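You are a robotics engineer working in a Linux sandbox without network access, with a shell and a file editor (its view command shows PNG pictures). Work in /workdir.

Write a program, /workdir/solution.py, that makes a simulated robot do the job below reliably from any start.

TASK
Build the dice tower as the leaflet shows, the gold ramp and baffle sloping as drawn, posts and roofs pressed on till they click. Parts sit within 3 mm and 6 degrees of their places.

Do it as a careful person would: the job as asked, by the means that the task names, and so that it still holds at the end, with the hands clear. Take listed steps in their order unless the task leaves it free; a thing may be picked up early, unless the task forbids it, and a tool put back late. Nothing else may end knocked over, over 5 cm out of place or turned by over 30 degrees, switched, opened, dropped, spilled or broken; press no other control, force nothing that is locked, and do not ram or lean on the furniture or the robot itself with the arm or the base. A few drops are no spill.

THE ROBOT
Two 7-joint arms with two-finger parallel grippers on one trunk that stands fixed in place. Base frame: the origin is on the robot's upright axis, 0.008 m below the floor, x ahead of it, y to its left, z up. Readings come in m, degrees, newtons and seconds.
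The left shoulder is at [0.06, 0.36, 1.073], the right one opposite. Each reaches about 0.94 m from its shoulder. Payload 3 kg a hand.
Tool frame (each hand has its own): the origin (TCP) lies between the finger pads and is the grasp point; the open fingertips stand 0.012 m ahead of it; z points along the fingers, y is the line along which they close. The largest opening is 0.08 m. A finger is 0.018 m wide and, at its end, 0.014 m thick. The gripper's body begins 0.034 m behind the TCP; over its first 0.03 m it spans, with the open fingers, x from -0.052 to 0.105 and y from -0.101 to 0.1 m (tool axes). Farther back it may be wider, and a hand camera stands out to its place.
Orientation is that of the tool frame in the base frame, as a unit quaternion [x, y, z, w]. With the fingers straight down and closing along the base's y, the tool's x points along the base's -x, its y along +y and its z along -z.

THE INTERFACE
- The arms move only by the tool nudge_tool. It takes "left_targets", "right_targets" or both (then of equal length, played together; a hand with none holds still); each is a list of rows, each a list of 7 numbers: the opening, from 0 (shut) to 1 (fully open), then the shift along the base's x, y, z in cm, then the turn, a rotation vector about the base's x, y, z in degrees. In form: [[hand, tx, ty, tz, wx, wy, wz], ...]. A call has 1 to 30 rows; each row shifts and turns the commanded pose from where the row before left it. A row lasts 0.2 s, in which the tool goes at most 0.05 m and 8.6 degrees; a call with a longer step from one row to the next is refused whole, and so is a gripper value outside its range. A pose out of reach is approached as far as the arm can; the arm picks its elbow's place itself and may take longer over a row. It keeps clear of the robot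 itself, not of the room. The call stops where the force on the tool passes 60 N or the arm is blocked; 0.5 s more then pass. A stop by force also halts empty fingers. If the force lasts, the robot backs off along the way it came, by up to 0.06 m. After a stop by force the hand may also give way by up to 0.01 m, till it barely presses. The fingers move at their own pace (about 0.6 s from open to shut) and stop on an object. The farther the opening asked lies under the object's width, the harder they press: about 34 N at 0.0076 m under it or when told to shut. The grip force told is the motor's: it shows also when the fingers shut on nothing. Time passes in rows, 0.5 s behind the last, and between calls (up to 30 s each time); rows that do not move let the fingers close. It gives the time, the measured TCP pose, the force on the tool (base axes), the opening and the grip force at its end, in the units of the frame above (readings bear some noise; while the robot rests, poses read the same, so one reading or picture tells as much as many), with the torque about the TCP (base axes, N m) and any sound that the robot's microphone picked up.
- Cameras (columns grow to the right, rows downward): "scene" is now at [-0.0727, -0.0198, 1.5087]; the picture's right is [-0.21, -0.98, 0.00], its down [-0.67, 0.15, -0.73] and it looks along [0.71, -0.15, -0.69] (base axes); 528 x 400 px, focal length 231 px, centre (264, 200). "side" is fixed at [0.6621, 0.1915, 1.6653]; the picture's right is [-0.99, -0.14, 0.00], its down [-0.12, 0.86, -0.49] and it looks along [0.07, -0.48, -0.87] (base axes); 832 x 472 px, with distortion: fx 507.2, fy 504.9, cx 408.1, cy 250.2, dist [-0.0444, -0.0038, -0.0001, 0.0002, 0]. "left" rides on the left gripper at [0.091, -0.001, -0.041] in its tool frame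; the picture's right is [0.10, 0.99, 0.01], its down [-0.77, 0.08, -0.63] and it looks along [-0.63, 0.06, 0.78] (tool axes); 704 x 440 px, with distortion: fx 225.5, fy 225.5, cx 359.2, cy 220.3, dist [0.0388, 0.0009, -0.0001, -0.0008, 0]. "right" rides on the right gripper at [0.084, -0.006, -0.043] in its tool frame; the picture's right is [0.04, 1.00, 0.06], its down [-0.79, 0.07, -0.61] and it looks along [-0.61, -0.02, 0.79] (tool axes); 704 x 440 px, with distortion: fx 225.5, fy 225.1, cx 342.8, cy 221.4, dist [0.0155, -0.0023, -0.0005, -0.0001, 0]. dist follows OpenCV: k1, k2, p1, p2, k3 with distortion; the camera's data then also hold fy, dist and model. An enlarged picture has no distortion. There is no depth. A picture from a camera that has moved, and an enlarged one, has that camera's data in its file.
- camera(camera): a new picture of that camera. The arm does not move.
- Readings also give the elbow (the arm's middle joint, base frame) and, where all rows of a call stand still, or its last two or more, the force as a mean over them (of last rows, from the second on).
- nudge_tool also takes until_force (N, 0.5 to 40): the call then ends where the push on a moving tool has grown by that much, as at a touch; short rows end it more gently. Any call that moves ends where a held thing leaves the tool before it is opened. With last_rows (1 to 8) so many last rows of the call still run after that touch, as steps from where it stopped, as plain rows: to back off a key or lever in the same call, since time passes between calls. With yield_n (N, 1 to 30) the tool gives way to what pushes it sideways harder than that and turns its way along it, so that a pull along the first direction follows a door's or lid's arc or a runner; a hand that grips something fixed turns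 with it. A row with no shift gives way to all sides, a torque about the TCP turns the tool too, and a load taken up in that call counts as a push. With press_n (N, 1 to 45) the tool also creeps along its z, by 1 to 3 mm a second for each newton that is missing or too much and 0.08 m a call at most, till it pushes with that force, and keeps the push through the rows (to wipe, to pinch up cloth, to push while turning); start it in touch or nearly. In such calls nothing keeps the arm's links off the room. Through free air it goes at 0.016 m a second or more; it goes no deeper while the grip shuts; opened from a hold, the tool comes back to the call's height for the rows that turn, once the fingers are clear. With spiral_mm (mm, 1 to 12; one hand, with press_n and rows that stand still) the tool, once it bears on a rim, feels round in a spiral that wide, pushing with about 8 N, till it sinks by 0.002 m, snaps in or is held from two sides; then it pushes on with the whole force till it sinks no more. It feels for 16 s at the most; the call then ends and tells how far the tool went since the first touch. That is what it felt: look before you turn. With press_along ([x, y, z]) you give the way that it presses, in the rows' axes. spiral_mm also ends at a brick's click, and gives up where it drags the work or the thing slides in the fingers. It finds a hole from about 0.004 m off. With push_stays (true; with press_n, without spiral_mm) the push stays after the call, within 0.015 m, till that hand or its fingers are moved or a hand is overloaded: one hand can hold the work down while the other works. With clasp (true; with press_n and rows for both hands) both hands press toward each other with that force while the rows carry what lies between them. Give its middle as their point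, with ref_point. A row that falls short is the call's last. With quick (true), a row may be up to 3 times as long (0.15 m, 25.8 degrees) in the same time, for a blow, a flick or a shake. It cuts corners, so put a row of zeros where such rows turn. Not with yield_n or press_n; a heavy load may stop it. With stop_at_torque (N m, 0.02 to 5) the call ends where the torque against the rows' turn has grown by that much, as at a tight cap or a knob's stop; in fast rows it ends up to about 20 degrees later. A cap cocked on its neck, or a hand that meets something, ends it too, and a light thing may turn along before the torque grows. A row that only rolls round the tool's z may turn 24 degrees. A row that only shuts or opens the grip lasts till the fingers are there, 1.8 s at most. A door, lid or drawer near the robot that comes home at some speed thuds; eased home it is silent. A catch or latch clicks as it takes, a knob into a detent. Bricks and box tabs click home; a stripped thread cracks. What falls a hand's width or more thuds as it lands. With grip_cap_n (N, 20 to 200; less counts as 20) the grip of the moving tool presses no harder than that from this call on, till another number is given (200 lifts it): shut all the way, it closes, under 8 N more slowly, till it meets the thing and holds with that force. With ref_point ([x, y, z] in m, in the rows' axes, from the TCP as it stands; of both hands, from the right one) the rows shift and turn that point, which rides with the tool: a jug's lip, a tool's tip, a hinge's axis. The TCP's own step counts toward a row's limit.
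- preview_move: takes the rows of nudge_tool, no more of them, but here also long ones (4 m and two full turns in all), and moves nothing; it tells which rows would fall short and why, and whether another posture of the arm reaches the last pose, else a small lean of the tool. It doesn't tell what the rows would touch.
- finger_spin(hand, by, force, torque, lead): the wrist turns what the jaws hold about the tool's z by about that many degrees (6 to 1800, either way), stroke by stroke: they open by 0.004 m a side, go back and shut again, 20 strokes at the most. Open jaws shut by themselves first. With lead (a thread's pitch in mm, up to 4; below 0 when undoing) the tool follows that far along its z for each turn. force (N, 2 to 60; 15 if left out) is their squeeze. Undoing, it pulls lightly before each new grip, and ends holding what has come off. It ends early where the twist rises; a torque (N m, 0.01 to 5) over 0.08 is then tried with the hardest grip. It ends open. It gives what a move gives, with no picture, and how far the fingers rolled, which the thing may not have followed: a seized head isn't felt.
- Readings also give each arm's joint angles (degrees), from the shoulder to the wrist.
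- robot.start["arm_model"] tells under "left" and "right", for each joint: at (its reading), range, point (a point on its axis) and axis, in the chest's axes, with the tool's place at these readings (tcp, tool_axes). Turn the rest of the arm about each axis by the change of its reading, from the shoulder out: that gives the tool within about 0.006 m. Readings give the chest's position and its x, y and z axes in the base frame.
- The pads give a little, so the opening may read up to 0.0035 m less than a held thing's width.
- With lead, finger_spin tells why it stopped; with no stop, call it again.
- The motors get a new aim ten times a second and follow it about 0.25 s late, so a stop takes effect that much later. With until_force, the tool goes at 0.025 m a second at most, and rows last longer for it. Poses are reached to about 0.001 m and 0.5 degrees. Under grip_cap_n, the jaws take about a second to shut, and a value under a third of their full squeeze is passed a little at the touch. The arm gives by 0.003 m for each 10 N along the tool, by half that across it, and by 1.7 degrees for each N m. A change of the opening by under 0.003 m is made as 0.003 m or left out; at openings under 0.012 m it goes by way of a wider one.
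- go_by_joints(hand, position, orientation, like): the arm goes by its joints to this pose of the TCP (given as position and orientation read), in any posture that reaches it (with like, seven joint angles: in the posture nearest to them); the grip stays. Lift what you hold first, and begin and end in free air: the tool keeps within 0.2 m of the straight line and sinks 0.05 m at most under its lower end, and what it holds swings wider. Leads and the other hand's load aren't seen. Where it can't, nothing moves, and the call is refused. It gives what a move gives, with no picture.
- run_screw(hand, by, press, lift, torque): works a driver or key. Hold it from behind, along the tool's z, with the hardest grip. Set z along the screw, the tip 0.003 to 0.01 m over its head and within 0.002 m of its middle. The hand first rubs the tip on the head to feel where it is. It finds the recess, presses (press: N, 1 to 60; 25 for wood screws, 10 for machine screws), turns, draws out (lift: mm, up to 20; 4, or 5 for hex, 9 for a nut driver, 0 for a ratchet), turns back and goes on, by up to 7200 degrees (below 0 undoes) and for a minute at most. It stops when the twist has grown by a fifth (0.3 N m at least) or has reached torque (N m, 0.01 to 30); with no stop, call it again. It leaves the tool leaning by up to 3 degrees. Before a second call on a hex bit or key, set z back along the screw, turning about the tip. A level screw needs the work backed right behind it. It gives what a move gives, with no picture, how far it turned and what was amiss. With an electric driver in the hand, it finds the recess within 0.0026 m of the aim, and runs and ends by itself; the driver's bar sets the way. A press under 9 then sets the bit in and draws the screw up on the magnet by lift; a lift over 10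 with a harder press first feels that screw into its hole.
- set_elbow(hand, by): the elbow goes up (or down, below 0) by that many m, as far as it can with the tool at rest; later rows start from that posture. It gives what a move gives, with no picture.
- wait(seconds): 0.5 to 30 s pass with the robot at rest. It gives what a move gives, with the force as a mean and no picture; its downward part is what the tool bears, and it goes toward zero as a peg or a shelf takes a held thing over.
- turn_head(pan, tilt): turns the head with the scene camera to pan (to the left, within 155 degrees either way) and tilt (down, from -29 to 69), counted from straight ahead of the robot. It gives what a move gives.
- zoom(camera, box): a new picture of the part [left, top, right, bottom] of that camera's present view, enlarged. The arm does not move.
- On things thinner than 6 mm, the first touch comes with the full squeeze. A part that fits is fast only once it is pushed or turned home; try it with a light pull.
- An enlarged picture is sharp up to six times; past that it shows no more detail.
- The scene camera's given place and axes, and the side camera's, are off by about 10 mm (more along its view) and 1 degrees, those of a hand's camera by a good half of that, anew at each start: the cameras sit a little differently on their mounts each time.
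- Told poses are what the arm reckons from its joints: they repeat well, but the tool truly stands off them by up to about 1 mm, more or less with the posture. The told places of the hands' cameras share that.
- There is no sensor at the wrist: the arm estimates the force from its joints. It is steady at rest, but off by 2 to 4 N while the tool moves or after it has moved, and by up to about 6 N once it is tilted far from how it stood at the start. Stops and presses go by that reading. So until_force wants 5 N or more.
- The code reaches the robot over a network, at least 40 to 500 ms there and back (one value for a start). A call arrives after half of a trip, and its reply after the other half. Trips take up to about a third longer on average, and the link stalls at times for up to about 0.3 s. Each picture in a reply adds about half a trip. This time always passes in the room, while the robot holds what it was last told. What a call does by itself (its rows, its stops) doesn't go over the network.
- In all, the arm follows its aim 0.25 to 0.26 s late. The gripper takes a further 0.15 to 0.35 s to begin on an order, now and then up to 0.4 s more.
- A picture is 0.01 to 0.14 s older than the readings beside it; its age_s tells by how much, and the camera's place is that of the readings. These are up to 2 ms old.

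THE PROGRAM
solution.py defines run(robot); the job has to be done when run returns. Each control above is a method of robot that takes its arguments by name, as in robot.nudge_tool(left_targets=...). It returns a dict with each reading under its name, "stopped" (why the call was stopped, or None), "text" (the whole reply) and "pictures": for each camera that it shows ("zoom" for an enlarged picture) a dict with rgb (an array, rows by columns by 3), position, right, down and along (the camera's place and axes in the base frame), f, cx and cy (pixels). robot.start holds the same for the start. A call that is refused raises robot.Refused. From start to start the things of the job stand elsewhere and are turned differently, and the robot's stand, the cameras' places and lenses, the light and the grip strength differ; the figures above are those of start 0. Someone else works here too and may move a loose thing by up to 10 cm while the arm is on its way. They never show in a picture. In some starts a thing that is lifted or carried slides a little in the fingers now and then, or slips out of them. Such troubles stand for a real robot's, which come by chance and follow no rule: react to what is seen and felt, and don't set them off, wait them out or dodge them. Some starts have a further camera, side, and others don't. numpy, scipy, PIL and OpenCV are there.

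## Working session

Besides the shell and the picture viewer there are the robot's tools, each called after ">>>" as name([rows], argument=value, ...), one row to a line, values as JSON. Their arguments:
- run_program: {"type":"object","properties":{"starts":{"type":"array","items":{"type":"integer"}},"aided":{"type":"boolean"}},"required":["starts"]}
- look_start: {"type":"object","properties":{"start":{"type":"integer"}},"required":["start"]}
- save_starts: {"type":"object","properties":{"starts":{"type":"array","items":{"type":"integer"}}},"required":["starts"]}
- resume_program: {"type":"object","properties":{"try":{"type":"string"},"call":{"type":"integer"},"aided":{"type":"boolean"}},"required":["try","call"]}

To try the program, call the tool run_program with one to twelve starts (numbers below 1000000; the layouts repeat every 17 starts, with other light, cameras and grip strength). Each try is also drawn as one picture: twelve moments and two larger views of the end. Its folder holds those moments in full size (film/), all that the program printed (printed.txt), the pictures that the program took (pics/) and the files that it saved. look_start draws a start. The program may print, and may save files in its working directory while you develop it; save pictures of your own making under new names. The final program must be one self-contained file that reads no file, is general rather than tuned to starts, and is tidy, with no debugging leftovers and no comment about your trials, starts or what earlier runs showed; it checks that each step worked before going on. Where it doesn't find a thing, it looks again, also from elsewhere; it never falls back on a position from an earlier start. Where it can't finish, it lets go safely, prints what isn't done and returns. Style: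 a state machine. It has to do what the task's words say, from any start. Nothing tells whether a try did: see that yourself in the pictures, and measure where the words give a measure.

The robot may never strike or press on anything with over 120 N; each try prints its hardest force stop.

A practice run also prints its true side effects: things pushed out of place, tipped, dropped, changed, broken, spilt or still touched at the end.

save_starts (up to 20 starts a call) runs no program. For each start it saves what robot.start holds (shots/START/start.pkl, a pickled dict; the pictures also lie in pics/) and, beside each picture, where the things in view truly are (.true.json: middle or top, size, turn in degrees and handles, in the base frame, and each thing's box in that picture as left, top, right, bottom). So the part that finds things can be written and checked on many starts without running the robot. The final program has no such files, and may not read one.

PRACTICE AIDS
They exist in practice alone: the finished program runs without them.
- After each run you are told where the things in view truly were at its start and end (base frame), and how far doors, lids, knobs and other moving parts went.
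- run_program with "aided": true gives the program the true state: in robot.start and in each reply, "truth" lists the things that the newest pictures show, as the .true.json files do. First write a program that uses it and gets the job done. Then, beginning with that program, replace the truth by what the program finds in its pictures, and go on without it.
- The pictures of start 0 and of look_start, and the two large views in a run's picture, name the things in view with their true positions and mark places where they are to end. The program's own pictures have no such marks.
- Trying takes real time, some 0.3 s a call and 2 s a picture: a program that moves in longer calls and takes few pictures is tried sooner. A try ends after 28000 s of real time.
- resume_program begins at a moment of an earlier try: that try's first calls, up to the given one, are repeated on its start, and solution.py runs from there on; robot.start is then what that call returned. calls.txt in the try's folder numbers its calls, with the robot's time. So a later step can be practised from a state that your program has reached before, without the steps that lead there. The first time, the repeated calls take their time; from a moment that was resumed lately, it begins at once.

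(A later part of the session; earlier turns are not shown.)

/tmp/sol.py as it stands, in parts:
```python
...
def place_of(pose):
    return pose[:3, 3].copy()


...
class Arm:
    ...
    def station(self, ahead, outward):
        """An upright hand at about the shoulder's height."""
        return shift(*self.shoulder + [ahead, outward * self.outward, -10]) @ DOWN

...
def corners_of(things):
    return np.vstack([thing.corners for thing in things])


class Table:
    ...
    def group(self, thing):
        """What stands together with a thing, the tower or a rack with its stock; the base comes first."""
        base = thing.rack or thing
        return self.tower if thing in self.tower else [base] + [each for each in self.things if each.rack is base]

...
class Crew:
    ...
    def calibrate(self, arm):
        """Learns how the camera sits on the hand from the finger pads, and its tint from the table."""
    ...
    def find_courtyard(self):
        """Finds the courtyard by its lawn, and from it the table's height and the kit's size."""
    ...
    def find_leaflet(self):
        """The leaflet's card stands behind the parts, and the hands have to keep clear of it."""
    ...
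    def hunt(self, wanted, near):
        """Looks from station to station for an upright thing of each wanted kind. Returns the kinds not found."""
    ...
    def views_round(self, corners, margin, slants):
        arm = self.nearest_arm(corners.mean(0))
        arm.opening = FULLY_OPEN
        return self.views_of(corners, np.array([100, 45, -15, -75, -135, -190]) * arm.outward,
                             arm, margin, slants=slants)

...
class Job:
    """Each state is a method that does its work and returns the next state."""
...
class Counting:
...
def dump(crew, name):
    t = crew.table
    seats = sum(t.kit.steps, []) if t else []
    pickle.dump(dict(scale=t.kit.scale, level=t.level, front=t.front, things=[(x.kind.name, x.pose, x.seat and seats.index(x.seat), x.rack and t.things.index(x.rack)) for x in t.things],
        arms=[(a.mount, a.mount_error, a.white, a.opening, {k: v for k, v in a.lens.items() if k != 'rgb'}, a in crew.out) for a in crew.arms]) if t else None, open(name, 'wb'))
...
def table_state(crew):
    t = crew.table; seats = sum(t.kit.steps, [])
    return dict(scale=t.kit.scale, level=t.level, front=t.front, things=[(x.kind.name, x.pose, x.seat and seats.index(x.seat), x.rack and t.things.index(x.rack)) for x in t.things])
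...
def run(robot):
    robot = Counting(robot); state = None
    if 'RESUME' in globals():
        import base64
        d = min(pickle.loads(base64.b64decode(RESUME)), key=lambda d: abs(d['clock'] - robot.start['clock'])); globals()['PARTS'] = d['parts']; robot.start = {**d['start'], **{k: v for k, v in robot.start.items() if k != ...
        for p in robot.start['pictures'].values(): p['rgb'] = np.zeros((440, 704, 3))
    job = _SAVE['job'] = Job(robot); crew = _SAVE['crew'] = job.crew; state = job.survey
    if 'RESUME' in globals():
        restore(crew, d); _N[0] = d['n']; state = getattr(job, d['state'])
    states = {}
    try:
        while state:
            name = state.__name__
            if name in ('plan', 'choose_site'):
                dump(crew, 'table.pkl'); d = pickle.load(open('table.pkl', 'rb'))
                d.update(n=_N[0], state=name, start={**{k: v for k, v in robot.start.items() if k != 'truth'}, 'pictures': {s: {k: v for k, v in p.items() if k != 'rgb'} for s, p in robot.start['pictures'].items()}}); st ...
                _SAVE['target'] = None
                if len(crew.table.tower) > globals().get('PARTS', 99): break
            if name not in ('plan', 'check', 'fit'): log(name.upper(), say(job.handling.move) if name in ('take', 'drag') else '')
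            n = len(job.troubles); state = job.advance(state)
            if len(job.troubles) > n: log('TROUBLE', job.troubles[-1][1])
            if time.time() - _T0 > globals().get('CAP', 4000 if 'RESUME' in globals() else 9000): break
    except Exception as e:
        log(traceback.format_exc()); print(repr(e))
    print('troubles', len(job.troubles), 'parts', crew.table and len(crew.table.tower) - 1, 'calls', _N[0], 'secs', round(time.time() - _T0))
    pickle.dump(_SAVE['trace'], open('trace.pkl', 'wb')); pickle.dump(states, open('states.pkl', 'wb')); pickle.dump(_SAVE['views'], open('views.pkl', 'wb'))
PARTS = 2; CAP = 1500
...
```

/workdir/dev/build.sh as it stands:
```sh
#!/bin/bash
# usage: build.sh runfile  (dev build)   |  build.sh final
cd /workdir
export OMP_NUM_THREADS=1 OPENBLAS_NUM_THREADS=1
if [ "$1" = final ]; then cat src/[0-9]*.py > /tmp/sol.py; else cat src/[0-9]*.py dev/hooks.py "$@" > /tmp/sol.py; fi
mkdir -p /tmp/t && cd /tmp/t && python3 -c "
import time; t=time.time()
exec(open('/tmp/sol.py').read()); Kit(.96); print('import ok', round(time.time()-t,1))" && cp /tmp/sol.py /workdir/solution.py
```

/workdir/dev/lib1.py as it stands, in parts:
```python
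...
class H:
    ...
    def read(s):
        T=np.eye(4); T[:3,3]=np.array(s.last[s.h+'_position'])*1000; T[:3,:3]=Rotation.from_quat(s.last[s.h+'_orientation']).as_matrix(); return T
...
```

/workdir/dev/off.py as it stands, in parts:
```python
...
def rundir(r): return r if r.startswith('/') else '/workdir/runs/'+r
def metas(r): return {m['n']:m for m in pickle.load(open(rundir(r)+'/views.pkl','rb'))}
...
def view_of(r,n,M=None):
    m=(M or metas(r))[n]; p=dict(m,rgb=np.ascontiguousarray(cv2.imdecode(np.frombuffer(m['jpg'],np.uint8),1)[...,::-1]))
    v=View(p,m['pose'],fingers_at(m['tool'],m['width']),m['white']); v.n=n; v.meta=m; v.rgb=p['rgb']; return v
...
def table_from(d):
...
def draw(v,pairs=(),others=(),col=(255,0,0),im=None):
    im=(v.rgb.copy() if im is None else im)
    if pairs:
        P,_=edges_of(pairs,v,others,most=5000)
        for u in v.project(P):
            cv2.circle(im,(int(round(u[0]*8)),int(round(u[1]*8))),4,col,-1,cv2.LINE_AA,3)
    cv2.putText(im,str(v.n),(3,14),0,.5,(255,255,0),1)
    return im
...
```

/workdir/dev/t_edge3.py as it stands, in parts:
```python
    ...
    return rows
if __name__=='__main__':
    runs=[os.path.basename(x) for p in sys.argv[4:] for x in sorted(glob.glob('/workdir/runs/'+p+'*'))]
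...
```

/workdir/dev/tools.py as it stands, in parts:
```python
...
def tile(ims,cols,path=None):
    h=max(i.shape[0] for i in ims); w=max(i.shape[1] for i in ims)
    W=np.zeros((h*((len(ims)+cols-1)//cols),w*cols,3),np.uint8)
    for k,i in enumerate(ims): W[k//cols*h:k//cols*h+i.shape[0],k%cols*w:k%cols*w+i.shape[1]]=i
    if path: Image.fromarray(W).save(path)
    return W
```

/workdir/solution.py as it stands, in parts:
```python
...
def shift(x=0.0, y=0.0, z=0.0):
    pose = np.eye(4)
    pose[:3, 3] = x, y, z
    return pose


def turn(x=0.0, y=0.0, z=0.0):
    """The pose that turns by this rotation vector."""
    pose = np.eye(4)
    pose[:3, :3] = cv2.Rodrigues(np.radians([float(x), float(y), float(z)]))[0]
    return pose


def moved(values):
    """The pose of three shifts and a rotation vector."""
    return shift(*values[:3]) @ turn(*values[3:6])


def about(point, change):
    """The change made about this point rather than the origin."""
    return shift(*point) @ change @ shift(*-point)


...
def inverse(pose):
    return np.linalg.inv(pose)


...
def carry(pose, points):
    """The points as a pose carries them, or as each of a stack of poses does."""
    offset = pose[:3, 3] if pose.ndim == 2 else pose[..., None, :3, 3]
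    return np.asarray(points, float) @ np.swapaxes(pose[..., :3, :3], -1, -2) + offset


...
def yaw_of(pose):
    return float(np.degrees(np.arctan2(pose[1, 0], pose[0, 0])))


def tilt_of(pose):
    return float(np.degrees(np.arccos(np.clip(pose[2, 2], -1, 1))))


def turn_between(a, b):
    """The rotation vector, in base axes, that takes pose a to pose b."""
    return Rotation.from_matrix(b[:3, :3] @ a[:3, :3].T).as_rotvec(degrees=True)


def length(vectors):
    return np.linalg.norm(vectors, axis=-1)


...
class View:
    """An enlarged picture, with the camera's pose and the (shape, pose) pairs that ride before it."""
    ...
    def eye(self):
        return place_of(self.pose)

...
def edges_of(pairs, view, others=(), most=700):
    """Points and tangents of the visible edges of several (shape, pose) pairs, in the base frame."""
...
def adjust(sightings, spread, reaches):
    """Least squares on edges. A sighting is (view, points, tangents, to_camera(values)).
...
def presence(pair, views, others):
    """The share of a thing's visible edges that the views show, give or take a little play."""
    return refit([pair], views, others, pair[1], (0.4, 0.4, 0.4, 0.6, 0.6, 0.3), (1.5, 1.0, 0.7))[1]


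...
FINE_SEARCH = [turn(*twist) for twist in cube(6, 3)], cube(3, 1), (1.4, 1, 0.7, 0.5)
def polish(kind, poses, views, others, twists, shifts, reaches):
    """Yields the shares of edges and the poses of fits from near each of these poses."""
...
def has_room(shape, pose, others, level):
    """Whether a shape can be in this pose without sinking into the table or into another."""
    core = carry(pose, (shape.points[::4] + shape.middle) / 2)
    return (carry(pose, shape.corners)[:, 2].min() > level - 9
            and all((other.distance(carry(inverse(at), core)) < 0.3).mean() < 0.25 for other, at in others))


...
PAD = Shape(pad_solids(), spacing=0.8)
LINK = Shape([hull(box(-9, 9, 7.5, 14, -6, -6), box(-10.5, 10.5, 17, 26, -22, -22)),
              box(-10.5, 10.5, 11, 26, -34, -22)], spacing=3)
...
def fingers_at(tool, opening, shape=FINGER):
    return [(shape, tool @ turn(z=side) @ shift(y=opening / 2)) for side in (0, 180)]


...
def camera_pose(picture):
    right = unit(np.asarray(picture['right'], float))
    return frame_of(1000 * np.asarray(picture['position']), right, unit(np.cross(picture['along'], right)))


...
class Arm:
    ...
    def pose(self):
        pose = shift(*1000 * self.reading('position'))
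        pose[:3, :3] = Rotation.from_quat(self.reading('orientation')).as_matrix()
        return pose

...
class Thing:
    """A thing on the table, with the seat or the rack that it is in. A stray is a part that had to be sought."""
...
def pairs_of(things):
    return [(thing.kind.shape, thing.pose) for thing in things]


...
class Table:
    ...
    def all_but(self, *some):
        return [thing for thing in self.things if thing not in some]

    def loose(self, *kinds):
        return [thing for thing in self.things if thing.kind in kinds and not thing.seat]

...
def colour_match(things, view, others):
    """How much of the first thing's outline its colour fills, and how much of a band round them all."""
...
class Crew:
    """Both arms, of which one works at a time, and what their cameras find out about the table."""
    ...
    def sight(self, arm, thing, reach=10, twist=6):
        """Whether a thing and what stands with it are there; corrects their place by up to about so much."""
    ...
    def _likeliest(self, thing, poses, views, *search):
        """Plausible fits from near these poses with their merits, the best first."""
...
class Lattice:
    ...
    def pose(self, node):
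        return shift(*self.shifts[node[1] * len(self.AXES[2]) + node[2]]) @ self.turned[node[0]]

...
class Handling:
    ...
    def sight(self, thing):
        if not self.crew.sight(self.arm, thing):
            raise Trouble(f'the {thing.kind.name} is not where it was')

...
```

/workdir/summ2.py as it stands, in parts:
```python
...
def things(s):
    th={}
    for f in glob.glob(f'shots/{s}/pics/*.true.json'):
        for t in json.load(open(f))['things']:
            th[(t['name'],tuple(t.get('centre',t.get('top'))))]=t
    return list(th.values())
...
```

```bash
cd /workdir && cp /tmp/final_046.py solution.py && grep -E "calibrated|court|grasped|in hand|aim" runs/049_start5017/log.txt | cut -c1-220 | head -20; cat dev/tools.py | head -20
cat > dev/t_5017.py <<'EOF'
exec(open('/workdir/dev/off.py').read())
S=pickle.load(open('/workdir/runs/049_start5017/states.pkl','rb')); print({k:(v['state'],sum(t[2] is not None for t in v['things'])) for k,v in S.items()})
d=[v for v in S.values() if sum(t[2] is not None for t in v['things'])==1][0]
t=table_from(d); mount,err,white=d['arms'][1][:3]
def V(n,side=1):
    mount,err,white=d['arms'][side][:3]
    f='/workdir/runs/048_start5017/pics/%03d_zoom'%n; p=json.load(open(f+'.json')); p['rgb']=np.array(Image.open(f+'.png').convert('RGB'))
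    v=View(p,camera_pose(p)@err,fingers_at(camera_pose(p)@inverse(mount),80),white); v.n=n; v.rgb=p['rgb']; return v
crew=Crew.__new__(Crew); crew.table=t
class A:
    def __init__(s,n): s.n=n
    def look(s,*a): return V(s.n)
print(crew.sight(A(186),t.courtyard,120,45),crew.sight(A(187),t.courtyard),t.courtyard.middle,t.level,t.kit.scale)
x=min(t.loose(t.kit.post),key=lambda p:length(p.middle-[778,171,802])); x.rack=None
far=[V(n) for n in (190,192,194,196,198,201)]; close=[V(n) for n in (205,207,209,211,213,215)]
x.pose=shift(691,68,t.level)@turn(z=-145)
others=pairs_of(t.all_but(x))
for name,vs in (('far',far),('close',close)):
    r=crew._likeliest(x,[x.pose],vs,*FINE_SEARCH); print(name,[(round(m,2),carry(p,x.kind.shape.middle),round(tilt_of(p),1),round(yaw_of(p))) for m,p in r])
    for s,p in polish(x.kind,[x.pose],vs,others,*FINE_SEARCH): print('  ',round(s,2),carry(p,x.kind.shape.middle),np.array([presence((x.kind.shape,p),[v],others) for v in vs]),has_room(x.kind.shape,p,others,t.level),np.array([colour_match([Thing(x.kind,p)],v,others)[0] for v in vs]))
tile([cv2.resize(draw(v,pairs_of(t.things)),None,fx=.66,fy=.66,interpolation=cv2.INTER_AREA) for v in close],3,'/tmp/v.png')
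EOF
python3 dev/t_5017.py
```

```text
[ 10   15s] calibrated left [ -2.27  -1.21 -16.15] [-0.03  0.36 -0.03] [0.99 1.02 0.99] f 228.2
[ 20   31s] calibrated right [ 2.35  4.12 11.78] [-0.3   0.27 -0.03] [1.04 1.01 0.95] f 196.7
[ 23   41s] court at [808.6  47.1 747.7] yaw 28.9 tilt 0.0 [0.28 0.22]
[ 31   62s] court True [806.5  45.9 752.8] yaw 28.9 tilt 0.0 scale 0.9506 level 737.58 [ 2.18  3.85 11.95] [-0.53  0.38 -0.06] [0.66 0.84 0.84 0.86 0.92 0.87 0.78]
[ 97  565s]   sight courtyard [-0.31 -0.36  0.01  0.04] 0.9 [0.9] vs truth [-0.1 -0.3  1.8] yaw -0.0 tilt 0/0.0
[ 99  569s]   sight courtyard [ 0.06  0.01 -0.68 -0.03] 0.89 [0.89] vs truth [-0.  -0.3  1.1] yaw -0.0 tilt 0/0.0
[103  575s]   grasped width 5.8/5.7 [ 0.26  0.    0.13 -0.    0.17  0.  ] [ 0.6 -1.5  0.6]
[112  611s]   sight courtyard [ 0.09 -0.41 -0.06  0.05] 0.86 [0.86] vs truth [-0.3 -0.1  1.7] yaw -0.3 tilt 0/0.0
[121  630s]   grasped width 47.5/47.5 [-0.25  0.    0.16  0.   -0.09  0.  ] [-1.8 -0.8  1. ]
[124  642s]   in hand [-0.16 -0.22  0.24  0.06 -0.08 -0.  ] [0.67, 0.17, 0.66, 0.62, 0.78, 0.56, 0.77, 0.56] w 47.5 vs truth [-0.   0.1  1. ] yaw -0.2 tilt 0/0.3
[125  644s]   sight courtyard [ 0.81 -1.09 -0.22 -0.23] 0.83 [0.83] vs truth [-1.  -1.1  1.5] yaw -0.5 tilt 0/0.0
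[128  654s]   aim: hand [-0.48 -0.27  0.14  0.03  0.04 -0.  ] tower [-0.5   0.67 -0.38 -0.05  0.01 -0.06] [0.96, 0.34, 0.95, 0.57, 0.89, 0.89, 0.67, 0.65, 0.72] vs truth [-0.4 -0.6  0.6] yaw 0.5 tilt 0/0.1
[148  690s]   grasped width 17.1/17.1 [0.39 0.   0.37 0.   0.33 0.  ] [ 2.8 -0.7  0.7]
[151  704s]   in hand [ 0.33 -0.07  1.06  0.15 -0.06  0.  ] [0.86, 0.87, 0.87, 0.85, 0.86, 0.82] w 17.1 vs truth [-0.6  0.2  0.6] yaw 0.2 tilt 0/0.1
[152  706s]   sight courtyard [ 0.03  0.11  0.22 -0.01] 0.92 [0.92] vs truth [-1.  -1.2  1.5] yaw -0.6 tilt 0/0.0
[155  718s]   aim: hand [ 0.25 -0.12  0.78  0.26  0.05  0.  ] tower [-0.69  0.68  0.05 -0.02 -0.03 -0.03] [0.87, 0.81, 0.87, 0.8, 0.87, 0.82, 0.81] vs truth [-1.  -0.1  0.4] yaw 0.2 tilt 0/0.3
import json,glob,sys,os,pickle
import numpy as np, cv2
from PIL import Image
def load_src(upto=99):
    g={}
    for f in sorted(glob.glob('/workdir/src/*.py')):
        if int(os.path.basename(f)[:2])<=upto: exec(compile(open(f).read(),f,'exec'),g)
    return g
def load_pic(path):
    path=path.replace('.png','')
    c=json.load(open(path+'.json'))
    c={k:(np.array(v) if isinstance(v,list) else v) for k,v in c.items()}
    c['rgb']=np.array(Image.open(path+'.png').convert('RGB'))
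    return c
def told(c):
    T=np.eye(4); R=np.c_[c['right'],c['down'],c['along']]; u,_,v=np.linalg.svd(R); T[:3,:3]=u@v; T[:3,3]=c['position']*1000
    return T
def proj(c,T,P):
    q=(np.asarray(P,float)-T[:3,3])@T[:3,:3]
    return np.stack([c['cx']-.5+c['f']*q[...,0]/q[...,2],c['cy']-.5+c.get('fy',c['f'])*q[...,1]/q[...,2]],-1)
{95: ('plan', 0), 112: ('plan', 0), 136: ('plan', 1), 164: ('plan', 2)}
True True [600.78  88.71 752.43] 737.5760341601439 0.9506483151380298
far [(np.float64(0.54), array([692.66,  67.65, 798.82]), 0.4, -142), (np.float64(0.52), array([692.65,  67.89, 802.03]), 0.5, -142), (np.float64(0.51), array([692.2 ,  67.76, 799.09]), 0.6, -138)]
   0.48 [692.2   67.76 799.09] [0.55 0.63 0.52 0.25 0.59 0.67] True [0.94 0.86 0.83 0.63 0.69 0.89]
   0.48 [692.66  67.65 798.82] [0.85 0.67 0.29 0.31 0.76 0.75] True [0.95 0.89 0.81 0.61 0.7  0.87]
   0.48 [692.65  67.89 802.03] [0.73 0.56 0.25 0.31 0.78 0.75] True [0.96 0.84 0.77 0.61 0.72 0.88]
close []
   0.37 [689.83  69.18 800.29] [0.23 0.11 0.31 0.82 0.92 0.21] True [0.85 0.72 0.86 0.81 0.81 0.87]
   0.33 [689.81  68.14 799.29] [0.18 0.2  0.6  0.46 0.58 0.18] True [0.84 0.76 0.92 0.81 0.77 0.84]
   0.26 [693.02  67.83 800.37] [0.47 0.48 0.23 0.25 0.18 0.43] True [0.97 0.83 0.83 0.67 0.64 0.84]
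```

View /tmp/v.png

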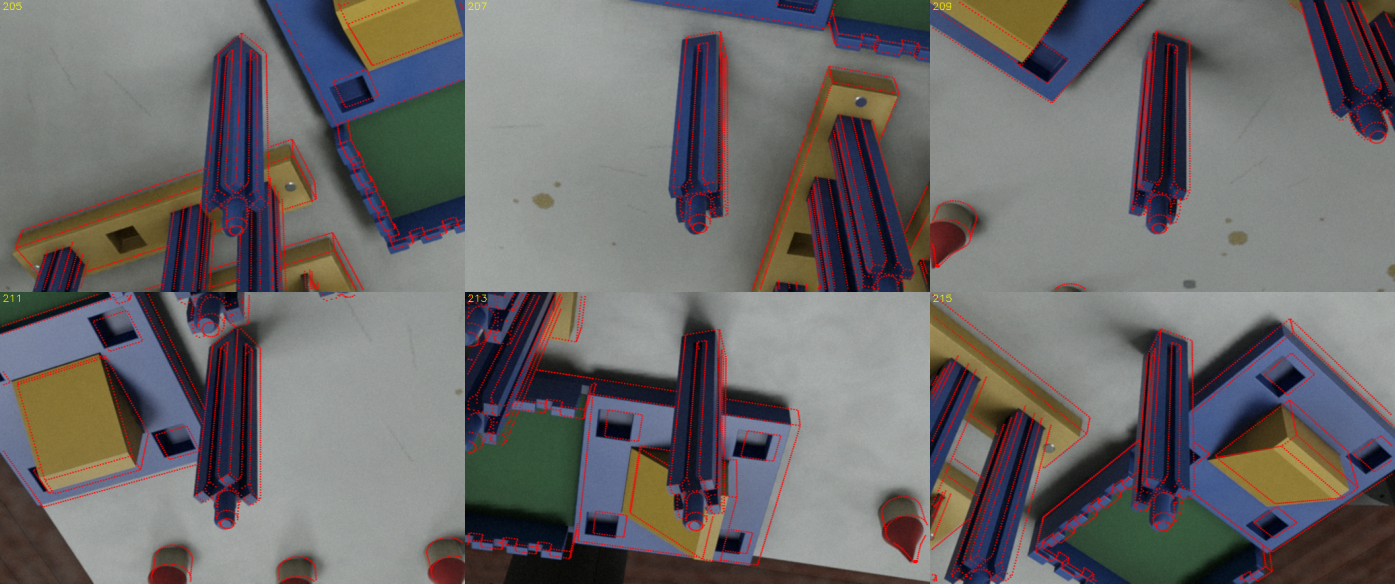

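```bash
cd /workdir && cat dev/sub.py; cat > dev/run_true.py <<'EOF'
def run(robot):
    robot = Counting(robot); _SAVE['job'] = Job(robot); crew = _SAVE['crew'] = _SAVE['job'].crew
    for arm in reversed(crew.arms): crew.calibrate(arm)
    crew.find_courtyard(); crew.find_leaflet(); t = crew.table; kit = t.kit
    crew.hunt([kit.post_rack] + 2 * [kit.wall_rack] + [kit.baffle, kit.ramp, kit.crown] + 4 * [kit.roof], near=place_of(crew.arms[0].station(0, 400)))
    arm = crew.arms[1]; sets = []
    for kind in (kit.courtyard, kit.post_rack, kit.wall_rack, kit.baffle):
        x = min(t.loose(kind), key=lambda x: length(x.middle - arm.shoulder))
        vs = crew.views_round(corners_of(t.group(x)), 15, (24, 36)); sets.append((t.things.index(x), [v.n for v in vs]))
    print(sets)
    pickle.dump(dict(sets=sets, table=table_state(crew), err=arm.mount_error, shoulder=arm.shoulder), open('sets.pkl', 'wb')); pickle.dump(_SAVE['views'], open('views.pkl', 'wb'))
EOF
dev/build.sh dev/run_true.py
```

```text
def sub(f,a,b):
    import glob
    f=glob.glob('/workdir/src/%s*'%f)[0] if f[:2].isdigit() else '/workdir/'+f
    s=open(f).read(); assert s.count(a)==1,(f,a,s.count(a)); open(f,'w').write(s.replace(a,b))
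def between(f,a,b,new):
    import glob
    f=glob.glob('/workdir/src/%s*'%f)[0] if f[:2].isdigit() else '/workdir/'+f
    s=open(f).read(); i=s.index(a); j=s.index(b,i) if b else len(s)
    open(f,'w').write(s[:i]+new+s[j:])
import ok 4.1
```

>>> run_program(starts=[5017,4015,4014,5019,4012,5022], aided=true)

```text
start 5017: the program ran to its end; ended at 389 s after 133 calls; force stops 0; side effects: none; picture: runs/050_start5017/film.png
truly, at the start (base frame, m): tower courtyard middle [0.769, 0.025, 0.751], turned -61.0 degrees; dice ramp middle [0.756, 0.439, 0.752], turned -83.0 degrees; gate wall middle [0.818, -0.2, 0.764], turned -77.0 degrees; window wall middle [0.777, -0.209, 0.764], turned -77.0 degrees; plain wall middle [0.9, -0.182, 0.764], turned 103.0 degrees; window wall middle [0.675, 0.25, 0.764], turned -77.0 degrees; plain wall middle [0.757, 0.268, 0.764], turned -77.0 degrees; window wall middle [0.859, -0.191, 0.764], turned -77.0 degrees; plain wall middle [0.716, 0.259, 0.764], turned 103.0 degrees; window wall middle [0.798, 0.277, 0.764], turned -77.0 degrees; dice baffle middle [0.604, 0.332, 0.751], turned -40.0 degrees; battlement crown middle [0.865, -0.327, 0.746], turned -67.0 degrees; grooved post middle [0.697, 0.152, 0.802], turned -77.0 degrees; grooved post middle [0.738, 0.161, 0.802], turned -77.0 degrees; grooved post middle [0.778, 0.171, 0.802], turned -77.0 degrees; grooved post middle [0.819, 0.18, 0.802], turned -77.0 degrees
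truly, at the end (base frame, m): tower courtyard middle [0.769, 0.025, 0.751], turned -61.0 degrees; dice ramp middle [0.756, 0.439, 0.752], turned -83.0 degrees; gate wall middle [0.818, -0.2, 0.764], turned -77.0 degrees; window wall middle [0.777, -0.209, 0.764], turned -77.0 degrees; plain wall middle [0.9, -0.182, 0.764], turned 103.0 degrees; window wall middle [0.675, 0.25, 0.764], turned -77.0 degrees; plain wall middle [0.757, 0.268, 0.764], turned -77.0 degrees; window wall middle [0.859, -0.191, 0.764], turned -77.0 degrees; plain wall middle [0.716, 0.259, 0.764], turned 103.0 degrees; window wall middle [0.798, 0.277, 0.764], turned -77.0 degrees; dice baffle middle [0.604, 0.332, 0.751], turned -40.0 degrees; battlement crown middle [0.865, -0.327, 0.746], turned -67.0 degrees; grooved post middle [0.697, 0.152, 0.802], turned -77.0 degrees; grooved post middle [0.738, 0.161, 0.802], turned -77.0 degrees; grooved post middle [0.778, 0.171, 0.802], turned -77.0 degrees; grooved post middle [0.819, 0.18, 0.802], turned -77.0 degrees
[(0, [84, 86, 88, 90, 92, 94]), (12, [97, 99, 101, 103, 105, 107]), (17, [110, 112, 114, 116, 118, 120]), (22, [123, 125, 127, 129, 131, 133])]

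start 4015: the program ran to its end; ended at 274 s after 106 calls; force stops 0; side effects: none; picture: runs/050_start4015/film.png
truly, at the start (base frame, m): tower courtyard middle [0.828, -0.185, 0.749], turned -131.0 degrees; dice ramp middle [0.783, 0.135, 0.75], turned -86.0 degrees; gate wall middle [0.814, 0.046, 0.762], turned -91.0 degrees; window wall middle [0.855, 0.045, 0.762], turned -91.0 degrees; plain wall middle [0.773, 0.047, 0.762], turned -91.0 degrees; window wall middle [0.762, -0.423, 0.762], turned -91.0 degrees; plain wall middle [0.721, -0.422, 0.762], turned -91.0 degrees; window wall middle [0.803, -0.424, 0.762], turned -91.0 degrees; plain wall middle [0.732, 0.048, 0.762], turned -91.0 degrees; window wall middle [0.844, -0.425, 0.762], turned -91.0 degrees; dice baffle middle [0.637, 0.152, 0.749], turned -101.0 degrees; battlement crown middle [0.731, -0.574, 0.743], turned -107.0 degrees; grooved post middle [0.73, -0.052, 0.798], turned -91.0 degrees; grooved post middle [0.771, -0.053, 0.798], turned -91.0 degrees; grooved post middle [0.812, -0.054, 0.798], turned -91.0 degrees; grooved post middle [0.853, -0.055, 0.798], turned -91.0 degrees
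truly, at the end (base frame, m): tower courtyard middle [0.828, -0.185, 0.749], turned -131.0 degrees; dice ramp middle [0.783, 0.135, 0.75], turned -86.0 degrees; gate wall middle [0.814, 0.046, 0.762], turned -91.0 degrees; window wall middle [0.855, 0.045, 0.762], turned -91.0 degrees; plain wall middle [0.773, 0.047, 0.762], turned -91.0 degrees; window wall middle [0.762, -0.423, 0.762], turned -91.0 degrees; plain wall middle [0.721, -0.422, 0.762], turned -91.0 degrees; window wall middle [0.803, -0.424, 0.762], turned -91.0 degrees; plain wall middle [0.732, 0.048, 0.762], turned -91.0 degrees; window wall middle [0.844, -0.425, 0.762], turned -91.0 degrees; dice baffle middle [0.637, 0.152, 0.749], turned -101.0 degrees; battlement crown middle [0.731, -0.574, 0.743], turned -107.0 degrees; grooved post middle [0.73, -0.052, 0.798], turned -91.0 degrees; grooved post middle [0.771, -0.053, 0.798], turned -91.0 degrees; grooved post middle [0.812, -0.054, 0.798], turned -91.0 degrees; grooved post middle [0.853, -0.055, 0.798], turned -91.0 degrees
[(0, [55, 57, 59, 61, 63, 65]), (10, [68, 70, 72, 74, 76, 78]), (17, [81, 83, 85, 87, 89, 91]), (22, [96, 98, 100, 102, 104, 106])]

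start 4014: the program ran to its end; ended at 322 s after 137 calls; force stops 0; side effects: none; picture: runs/050_start4014/film.png
truly, at the start (base frame, m): tower courtyard middle [0.769, 0.025, 0.751], turned -61.0 degrees; dice ramp middle [0.756, 0.439, 0.752], turned -83.0 degrees; gate wall middle [0.818, -0.2, 0.764], turned -77.0 degrees; window wall middle [0.777, -0.209, 0.764], turned -77.0 degrees; plain wall middle [0.9, -0.182, 0.764], turned 103.0 degrees; window wall middle [0.675, 0.25, 0.764], turned -77.0 degrees; plain wall middle [0.757, 0.268, 0.764], turned -77.0 degrees; window wall middle [0.859, -0.191, 0.764], turned -77.0 degrees; plain wall middle [0.716, 0.259, 0.764], turned 103.0 degrees; window wall middle [0.798, 0.277, 0.764], turned -77.0 degrees; dice baffle middle [0.604, 0.332, 0.751], turned -40.0 degrees; battlement crown middle [0.865, -0.327, 0.746], turned -67.0 degrees; grooved post middle [0.697, 0.152, 0.802], turned -77.0 degrees; grooved post middle [0.738, 0.161, 0.802], turned -77.0 degrees; grooved post middle [0.778, 0.171, 0.802], turned -77.0 degrees; grooved post middle [0.819, 0.18, 0.802], turned -77.0 degrees
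truly, at the end (base frame, m): tower courtyard middle [0.769, 0.025, 0.751], turned -61.0 degrees; dice ramp middle [0.756, 0.439, 0.752], turned -83.0 degrees; gate wall middle [0.818, -0.2, 0.764], turned -77.0 degrees; window wall middle [0.777, -0.209, 0.764], turned -77.0 degrees; plain wall middle [0.9, -0.182, 0.764], turned 103.0 degrees; window wall middle [0.675, 0.25, 0.764], turned -77.0 degrees; plain wall middle [0.757, 0.268, 0.764], turned -77.0 degrees; window wall middle [0.859, -0.191, 0.764], turned -77.0 degrees; plain wall middle [0.716, 0.259, 0.764], turned 103.0 degrees; window wall middle [0.798, 0.277, 0.764], turned -77.0 degrees; dice baffle middle [0.604, 0.332, 0.751], turned -40.0 degrees; battlement crown middle [0.865, -0.327, 0.746], turned -67.0 degrees; grooved post middle [0.697, 0.152, 0.802], turned -77.0 degrees; grooved post middle [0.738, 0.161, 0.802], turned -77.0 degrees; grooved post middle [0.778, 0.171, 0.802], turned -77.0 degrees; grooved post middle [0.819, 0.18, 0.802], turned -77.0 degrees
[(0, [88, 90, 92, 94, 96, 98]), (12, [101, 103, 105, 107, 109, 111]), (17, [114, 116, 118, 120, 122, 124]), (22, [127, 129, 131, 133, 135, 137])]

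start 5019: the program ran to its end; ended at 274 s after 102 calls; force stops 0; side effects: none; picture: runs/050_start5019/film.png
truly, at the start (base frame, m): tower courtyard middle [0.712, -0.355, 0.747], turned -97.0 degrees; dice ramp middle [0.899, -0.118, 0.748], turned -77.0 degrees; gate wall middle [0.83, -0.133, 0.76], turned 76.0 degrees; window wall middle [0.589, -0.557, 0.76], turned -104.0 degrees; plain wall middle [0.788, -0.122, 0.76], turned 76.0 degrees; window wall middle [0.746, -0.112, 0.76], turned 76.0 degrees; plain wall middle [0.631, -0.567, 0.76], turned -104.0 degrees; window wall middle [0.673, -0.578, 0.76], turned -104.0 degrees; plain wall middle [0.704, -0.101, 0.76], turned 76.0 degrees; window wall middle [0.715, -0.589, 0.76], turned -104.0 degrees; dice baffle middle [0.738, 0.02, 0.747], turned -65.0 degrees; battlement crown middle [0.728, -0.748, 0.741], turned -102.0 degrees; grooved post middle [0.68, -0.198, 0.799], turned -104.0 degrees; grooved post middle [0.722, -0.209, 0.799], turned -104.0 degrees; grooved post middle [0.764, -0.219, 0.799], turned -104.0 degrees; grooved post middle [0.805, -0.23, 0.799], turned -104.0 degrees
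truly, at the end (base frame, m): tower courtyard middle [0.712, -0.355, 0.747], turned -97.0 degrees; dice ramp middle [0.899, -0.118, 0.748], turned -77.0 degrees; gate wall middle [0.83, -0.133, 0.76], turned 76.0 degrees; window wall middle [0.589, -0.557, 0.76], turned -104.0 degrees; plain wall middle [0.788, -0.122, 0.76], turned 76.0 degrees; window wall middle [0.746, -0.112, 0.76], turned 76.0 degrees; plain wall middle [0.631, -0.567, 0.76], turned -104.0 degrees; window wall middle [0.673, -0.578, 0.76], turned -104.0 degrees; plain wall middle [0.704, -0.101, 0.76], turned 76.0 degrees; window wall middle [0.715, -0.589, 0.76], turned -104.0 degrees; dice baffle middle [0.738, 0.02, 0.747], turned -65.0 degrees; battlement crown middle [0.728, -0.748, 0.741], turned -102.0 degrees; grooved post middle [0.68, -0.198, 0.799], turned -104.0 degrees; grooved post middle [0.722, -0.209, 0.799], turned -104.0 degrees; grooved post middle [0.764, -0.219, 0.799], turned -104.0 degrees; grooved post middle [0.805, -0.23, 0.799], turned -104.0 degrees
[(0, [53, 55, 57, 59, 61, 63]), (17, [66, 68, 70, 72, 74, 76]), (12, [79, 81, 83, 85, 87, 89]), (23, [92, 94, 96, 98, 100, 102])]

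start 4012: the program ran to its end; ended at 275 s after 102 calls; force stops 0; side effects: none; picture: runs/050_start4012/film.png
truly, at the start (base frame, m): tower courtyard middle [0.769, -0.309, 0.762], turned -90.0 degrees; dice ramp middle [0.793, -0.009, 0.763], turned -112.0 degrees; gate wall middle [0.699, -0.572, 0.776], turned 76.0 degrees; window wall middle [0.616, -0.551, 0.776], turned -104.0 degrees; plain wall middle [0.658, -0.561, 0.776], turned -104.0 degrees; window wall middle [0.729, -0.095, 0.776], turned -104.0 degrees; plain wall middle [0.741, -0.582, 0.776], turned -104.0 degrees; window wall middle [0.771, -0.105, 0.776], turned 76.0 degrees; plain wall middle [0.854, -0.126, 0.776], turned -104.0 degrees; window wall middle [0.813, -0.116, 0.776], turned -104.0 degrees; dice baffle middle [0.705, 0.051, 0.762], turned -115.0 degrees; battlement crown middle [0.697, -0.77, 0.757], turned -121.0 degrees; grooved post middle [0.705, -0.192, 0.814], turned -104.0 degrees; grooved post middle [0.747, -0.202, 0.814], turned -104.0 degrees; grooved post middle [0.789, -0.213, 0.814], turned -104.0 degrees; grooved post middle [0.83, -0.223, 0.814], turned -104.0 degrees
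truly, at the end (base frame, m): tower courtyard middle [0.769, -0.309, 0.762], turned -90.0 degrees; dice ramp middle [0.793, -0.009, 0.763], turned -112.0 degrees; gate wall middle [0.699, -0.572, 0.776], turned 76.0 degrees; window wall middle [0.616, -0.551, 0.776], turned -104.0 degrees; plain wall middle [0.658, -0.561, 0.776], turned -104.0 degrees; window wall middle [0.729, -0.095, 0.776], turned -104.0 degrees; plain wall middle [0.741, -0.582, 0.776], turned -104.0 degrees; window wall middle [0.771, -0.105, 0.776], turned 76.0 degrees; plain wall middle [0.854, -0.126, 0.776], turned -104.0 degrees; window wall middle [0.813, -0.116, 0.776], turned -104.0 degrees; dice baffle middle [0.705, 0.051, 0.762], turned -115.0 degrees; battlement crown middle [0.697, -0.77, 0.757], turned -121.0 degrees; grooved post middle [0.705, -0.192, 0.814], turned -104.0 degrees; grooved post middle [0.747, -0.202, 0.814], turned -104.0 degrees; grooved post middle [0.789, -0.213, 0.814], turned -104.0 degrees; grooved post middle [0.83, -0.223, 0.814], turned -104.0 degrees
[(0, [53, 55, 57, 59, 61, 63]), (17, [66, 68, 70, 72, 74, 76]), (12, [79, 81, 83, 85, 87, 89]), (22, [92, 94, 96, 98, 100, 102])]

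start 5022: the program ran to its end; ended at 230 s after 102 calls; force stops 0; side effects: none; picture: runs/050_start5022/film.png
truly, at the start (base frame, m): tower courtyard middle [0.67, -0.286, 0.754], turned -117.0 degrees; dice ramp middle [0.848, -0.03, 0.755], turned -107.0 degrees; gate wall middle [0.709, -0.077, 0.768], turned -102.0 degrees; window wall middle [0.61, -0.536, 0.768], turned -102.0 degrees; plain wall middle [0.789, -0.094, 0.768], turned -102.0 degrees; window wall middle [0.69, -0.554, 0.768], turned 78.0 degrees; plain wall middle [0.65, -0.545, 0.768], turned -102.0 degrees; window wall middle [0.749, -0.086, 0.768], turned 78.0 degrees; plain wall middle [0.829, -0.103, 0.768], turned -102.0 degrees; window wall middle [0.73, -0.562, 0.768], turned -102.0 degrees; dice baffle middle [0.641, 0.036, 0.754], turned -108.0 degrees; battlement crown middle [0.744, -0.659, 0.749], turned -74.0 degrees; grooved post middle [0.688, -0.175, 0.804], turned -102.0 degrees; grooved post middle [0.728, -0.183, 0.804], turned -102.0 degrees; grooved post middle [0.768, -0.192, 0.804], turned -102.0 degrees; grooved post middle [0.808, -0.201, 0.804], turned -102.0 degrees
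truly, at the end (base frame, m): tower courtyard middle [0.67, -0.286, 0.754], turned -117.0 degrees; dice ramp middle [0.848, -0.03, 0.755], turned -107.0 degrees; gate wall middle [0.709, -0.077, 0.768], turned -102.0 degrees; window wall middle [0.61, -0.536, 0.768], turned -102.0 degrees; plain wall middle [0.789, -0.094, 0.768], turned -102.0 degrees; window wall middle [0.69, -0.554, 0.768], turned 78.0 degrees; plain wall middle [0.65, -0.545, 0.768], turned -102.0 degrees; window wall middle [0.749, -0.086, 0.768], turned 78.0 degrees; plain wall middle [0.829, -0.103, 0.768], turned -102.0 degrees; window wall middle [0.73, -0.562, 0.768], turned -102.0 degrees; dice baffle middle [0.641, 0.036, 0.754], turned -108.0 degrees; battlement crown middle [0.744, -0.659, 0.749], turned -74.0 degrees; grooved post middle [0.688, -0.175, 0.804], turned -102.0 degrees; grooved post middle [0.728, -0.183, 0.804], turned -102.0 degrees; grooved post middle [0.768, -0.192, 0.804], turned -102.0 degrees; grooved post middle [0.808, -0.201, 0.804], turned -102.0 degrees
[(0, [53, 55, 57, 59, 61, 63]), (17, [66, 68, 70, 72, 74, 76]), (12, [79, 81, 83, 85, 87, 89]), (22, [92, 94, 96, 98, 100, 102])]
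```

```bash
cd /workdir && cp /tmp/final_046.py solution.py && cat > dev/t_true.py <<'EOF'
exec(open('/workdir/dev/off.py').read())
def pads(r,M,side):
    out=[]
    for n in [n for n in M if M[n]['side']==side][:3]:
        v=view_of(r,n,M); m=M[n]; p=fingers_at(m['tool'],m['width'],PAD); v.blockers=fingers_at(m['tool'],m['width'],LINK)
        out.append((v,*edges_of(p,v,most=300),inverse(v.pose)))
    return out
def true_up(t,x,views,P,err,spread=(4,4,1,0,0,4)):
    group=t.group(x); others=pairs_of(t.all_but(*group))
    for v in views: v.pose=v.meta['told']@err
    S=[(v,*edges_of(pairs_of(group),v,others),lambda q,v=v: inverse(v.pose@moved(q))@about(x.middle,moved(q[6:]))) for v in views]
    PS=[(v,p,tg,lambda q,told=told: inverse(err@moved(q))@told) for v,p,tg,told in P]
    q,m=adjust(S+PS,(2,2,2,.5,.5,.5,*spread),(4,3,2.5,2,1.5,1,.7,.5,.5))
    return err@moved(q),q,np.array([a.mean() for a in m])
six=lambda T:np.r_[place_of(T),turn_between(np.eye(4),T)]
if __name__=='__main__':
  for s in sys.argv[1:]:
    r='050_start'+s; D=pickle.load(open(rundir(r)+'/sets.pkl','rb')); M=metas(r); t=table_from(D['table']); print(s)
    for i,ns in D['sets']:
        side=M[ns[0]]['side']; err=inverse(M[ns[0]]['told'])@M[ns[0]]['pose']; P=pads(r,M,side); views=[view_of(r,n,M) for n in ns]; x=t.things[i]
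        e,q,m=true_up(t,x,views,P,err)
        rng=np.random.default_rng(0); off=[]
        for k in range(4):
            a=rng.uniform(0,6.28); e2,_,m2=true_up(t,x,views,P,e@about(np.array([0,30,95.]),turn(np.cos(a),np.sin(a),0))); off.append('%.2f'%length(six(inverse(e)@e2)[3:]))
        print('  %-9s'%x.kind.name,side[0],q[:6],q[6:9].round(1),'%.2f pads %.2f'%(m[:6].mean(),m[6:].mean()),*off)
EOF
(python3 dev/t_true.py 5017 4015 4014 > /tmp/a.txt &  python3 dev/t_true.py 5019 4012 5022 > /tmp/b.txt; wait); cat /tmp/a.txt /tmp/b.txt
```

```text
5017
  courtyard l [-0.97  0.53  0.11  0.23  0.51 -0.08] [ 0.3  0.2 -0.3] 0.85 pads 0.74 0.00 0.03 0.01 0.01
  post rack l [-1.04  0.37  0.09  0.15  0.52 -0.14] [ 0.8  0.8 -0.1] 0.80 pads 0.75 0.01 0.13 0.01 0.01
  wall rack l [-1.04  0.35  0.02  0.16  0.52 -0.15] [-1.3  3.3 -0.7] 0.54 pads 0.75 1.17 1.06 0.98 0.97
  baffle    l [-1.02  0.24  0.01  0.11  0.51 -0.14] [-2.4  3.   0.8] 0.81 pads 0.75 0.00 0.03 0.02 0.02
4015
  courtyard r [ 0.03 -0.07 -0.03 -0.03 -0.02 -0.01] [ 0.1 -0.3  0.3] 0.88 pads 0.89 0.01 0.01 0.00 0.00
  post rack r [ 0.27 -0.06  0.05 -0.05 -0.11  0.08] [-0.4 -2.   0. ] 0.91 pads 0.89 0.57 0.32 0.00 0.00
  wall rack r [ 0.    0.02  0.06 -0.01 -0.02 -0.03] [-0.2 -1.2  0.3] 0.75 pads 0.89 0.02 0.00 0.92 0.97
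  baffle    l [-0.09  0.12 -0.04  0.06  0.04 -0.01] [-0.2 -0.5  0.9] 0.82 pads 0.83 0.02 0.02 0.01 0.00
4014
  courtyard l [-0.26 -0.21  0.22 -0.16  0.13 -0.05] [0.4 1.4 0.6] 0.87 pads 0.82 0.01 0.01 0.01 0.00
  post rack l [-0.23 -0.24  0.24 -0.18  0.12 -0.05] [-0.1  1.2  0.7] 0.85 pads 0.82 0.01 0.02 0.00 0.00
  wall rack l [-0.32 -0.24  0.19 -0.17  0.16 -0.05] [ 0.4  0.5 -0. ] 0.65 pads 0.82 0.10 0.02 0.61 0.56
  baffle    l [-0.19 -0.23  0.15 -0.15  0.1  -0.02] [0.4 0.  0.4] 0.85 pads 0.82 0.01 0.01 0.00 0.00
5019
  courtyard r [ 0.13  0.02  0.02  0.01 -0.07  0.03] [-0.   0.1 -0. ] 0.86 pads 0.84 0.01 0.02 0.01 0.01
  post rack r [ 0.13  0.02  0.05 -0.01 -0.07  0.03] [ 0.1 -0.1  0.2] 0.92 pads 0.84 0.01 0.01 0.00 0.00
  wall rack r [ 0.18 -0.    0.07 -0.02 -0.1   0.03] [ 0.2  0.1 -0.2] 0.76 pads 0.84 0.03 0.02 0.67 0.45
  baffle    r [ 0.09  0.09 -0.05  0.07 -0.05  0.01] [-0.  -0.5 -0.4] 0.84 pads 0.84 0.01 0.01 0.00 0.00
4012
  courtyard r [-0.08 -0.02  0.02 -0.02  0.03 -0.04] [ 0.1 -0.1  0.1] 0.87 pads 0.72 0.01 0.02 0.01 0.00
  post rack r [-0.22 -0.01  0.03 -0.02  0.1  -0.08] [-0.5 -0.2  0.2] 0.86 pads 0.72 0.01 0.02 0.00 0.00
  wall rack r [-0.03  0.05  0.01  0.02  0.01 -0.02] [-0.6 -0.  -0.4] 0.66 pads 0.72 0.02 0.02 0.15 0.27
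  baffle    r [-0.12  0.02 -0.01  0.01  0.06 -0.04] [-0.4 -0.3 -0.2] 0.83 pads 0.72 0.01 0.02 0.01 0.00
5022
  courtyard r [ 0.08  0.02  0.01  0.01 -0.04  0.01] [ 0. -0. -0.] 0.88 pads 0.81 0.01 0.01 0.00 0.00
  post rack r [ 0.1  -0.04  0.02 -0.02 -0.06  0.01] [-0.3 -0.4  0.2] 0.88 pads 0.81 0.01 0.51 0.00 0.00
  wall rack r [ 0.14  0.01  0.02  0.   -0.07  0.03] [ 0.1 -0.1  0. ] 0.67 pads 0.81 0.01 0.02 0.79 0.43
  baffle    r [ 0.12  0.02 -0.03  0.03 -0.06  0.03] [ 0.1 -0.5  0.1] 0.78 pads 0.80 0.01 0.01 0.00 0.00
```

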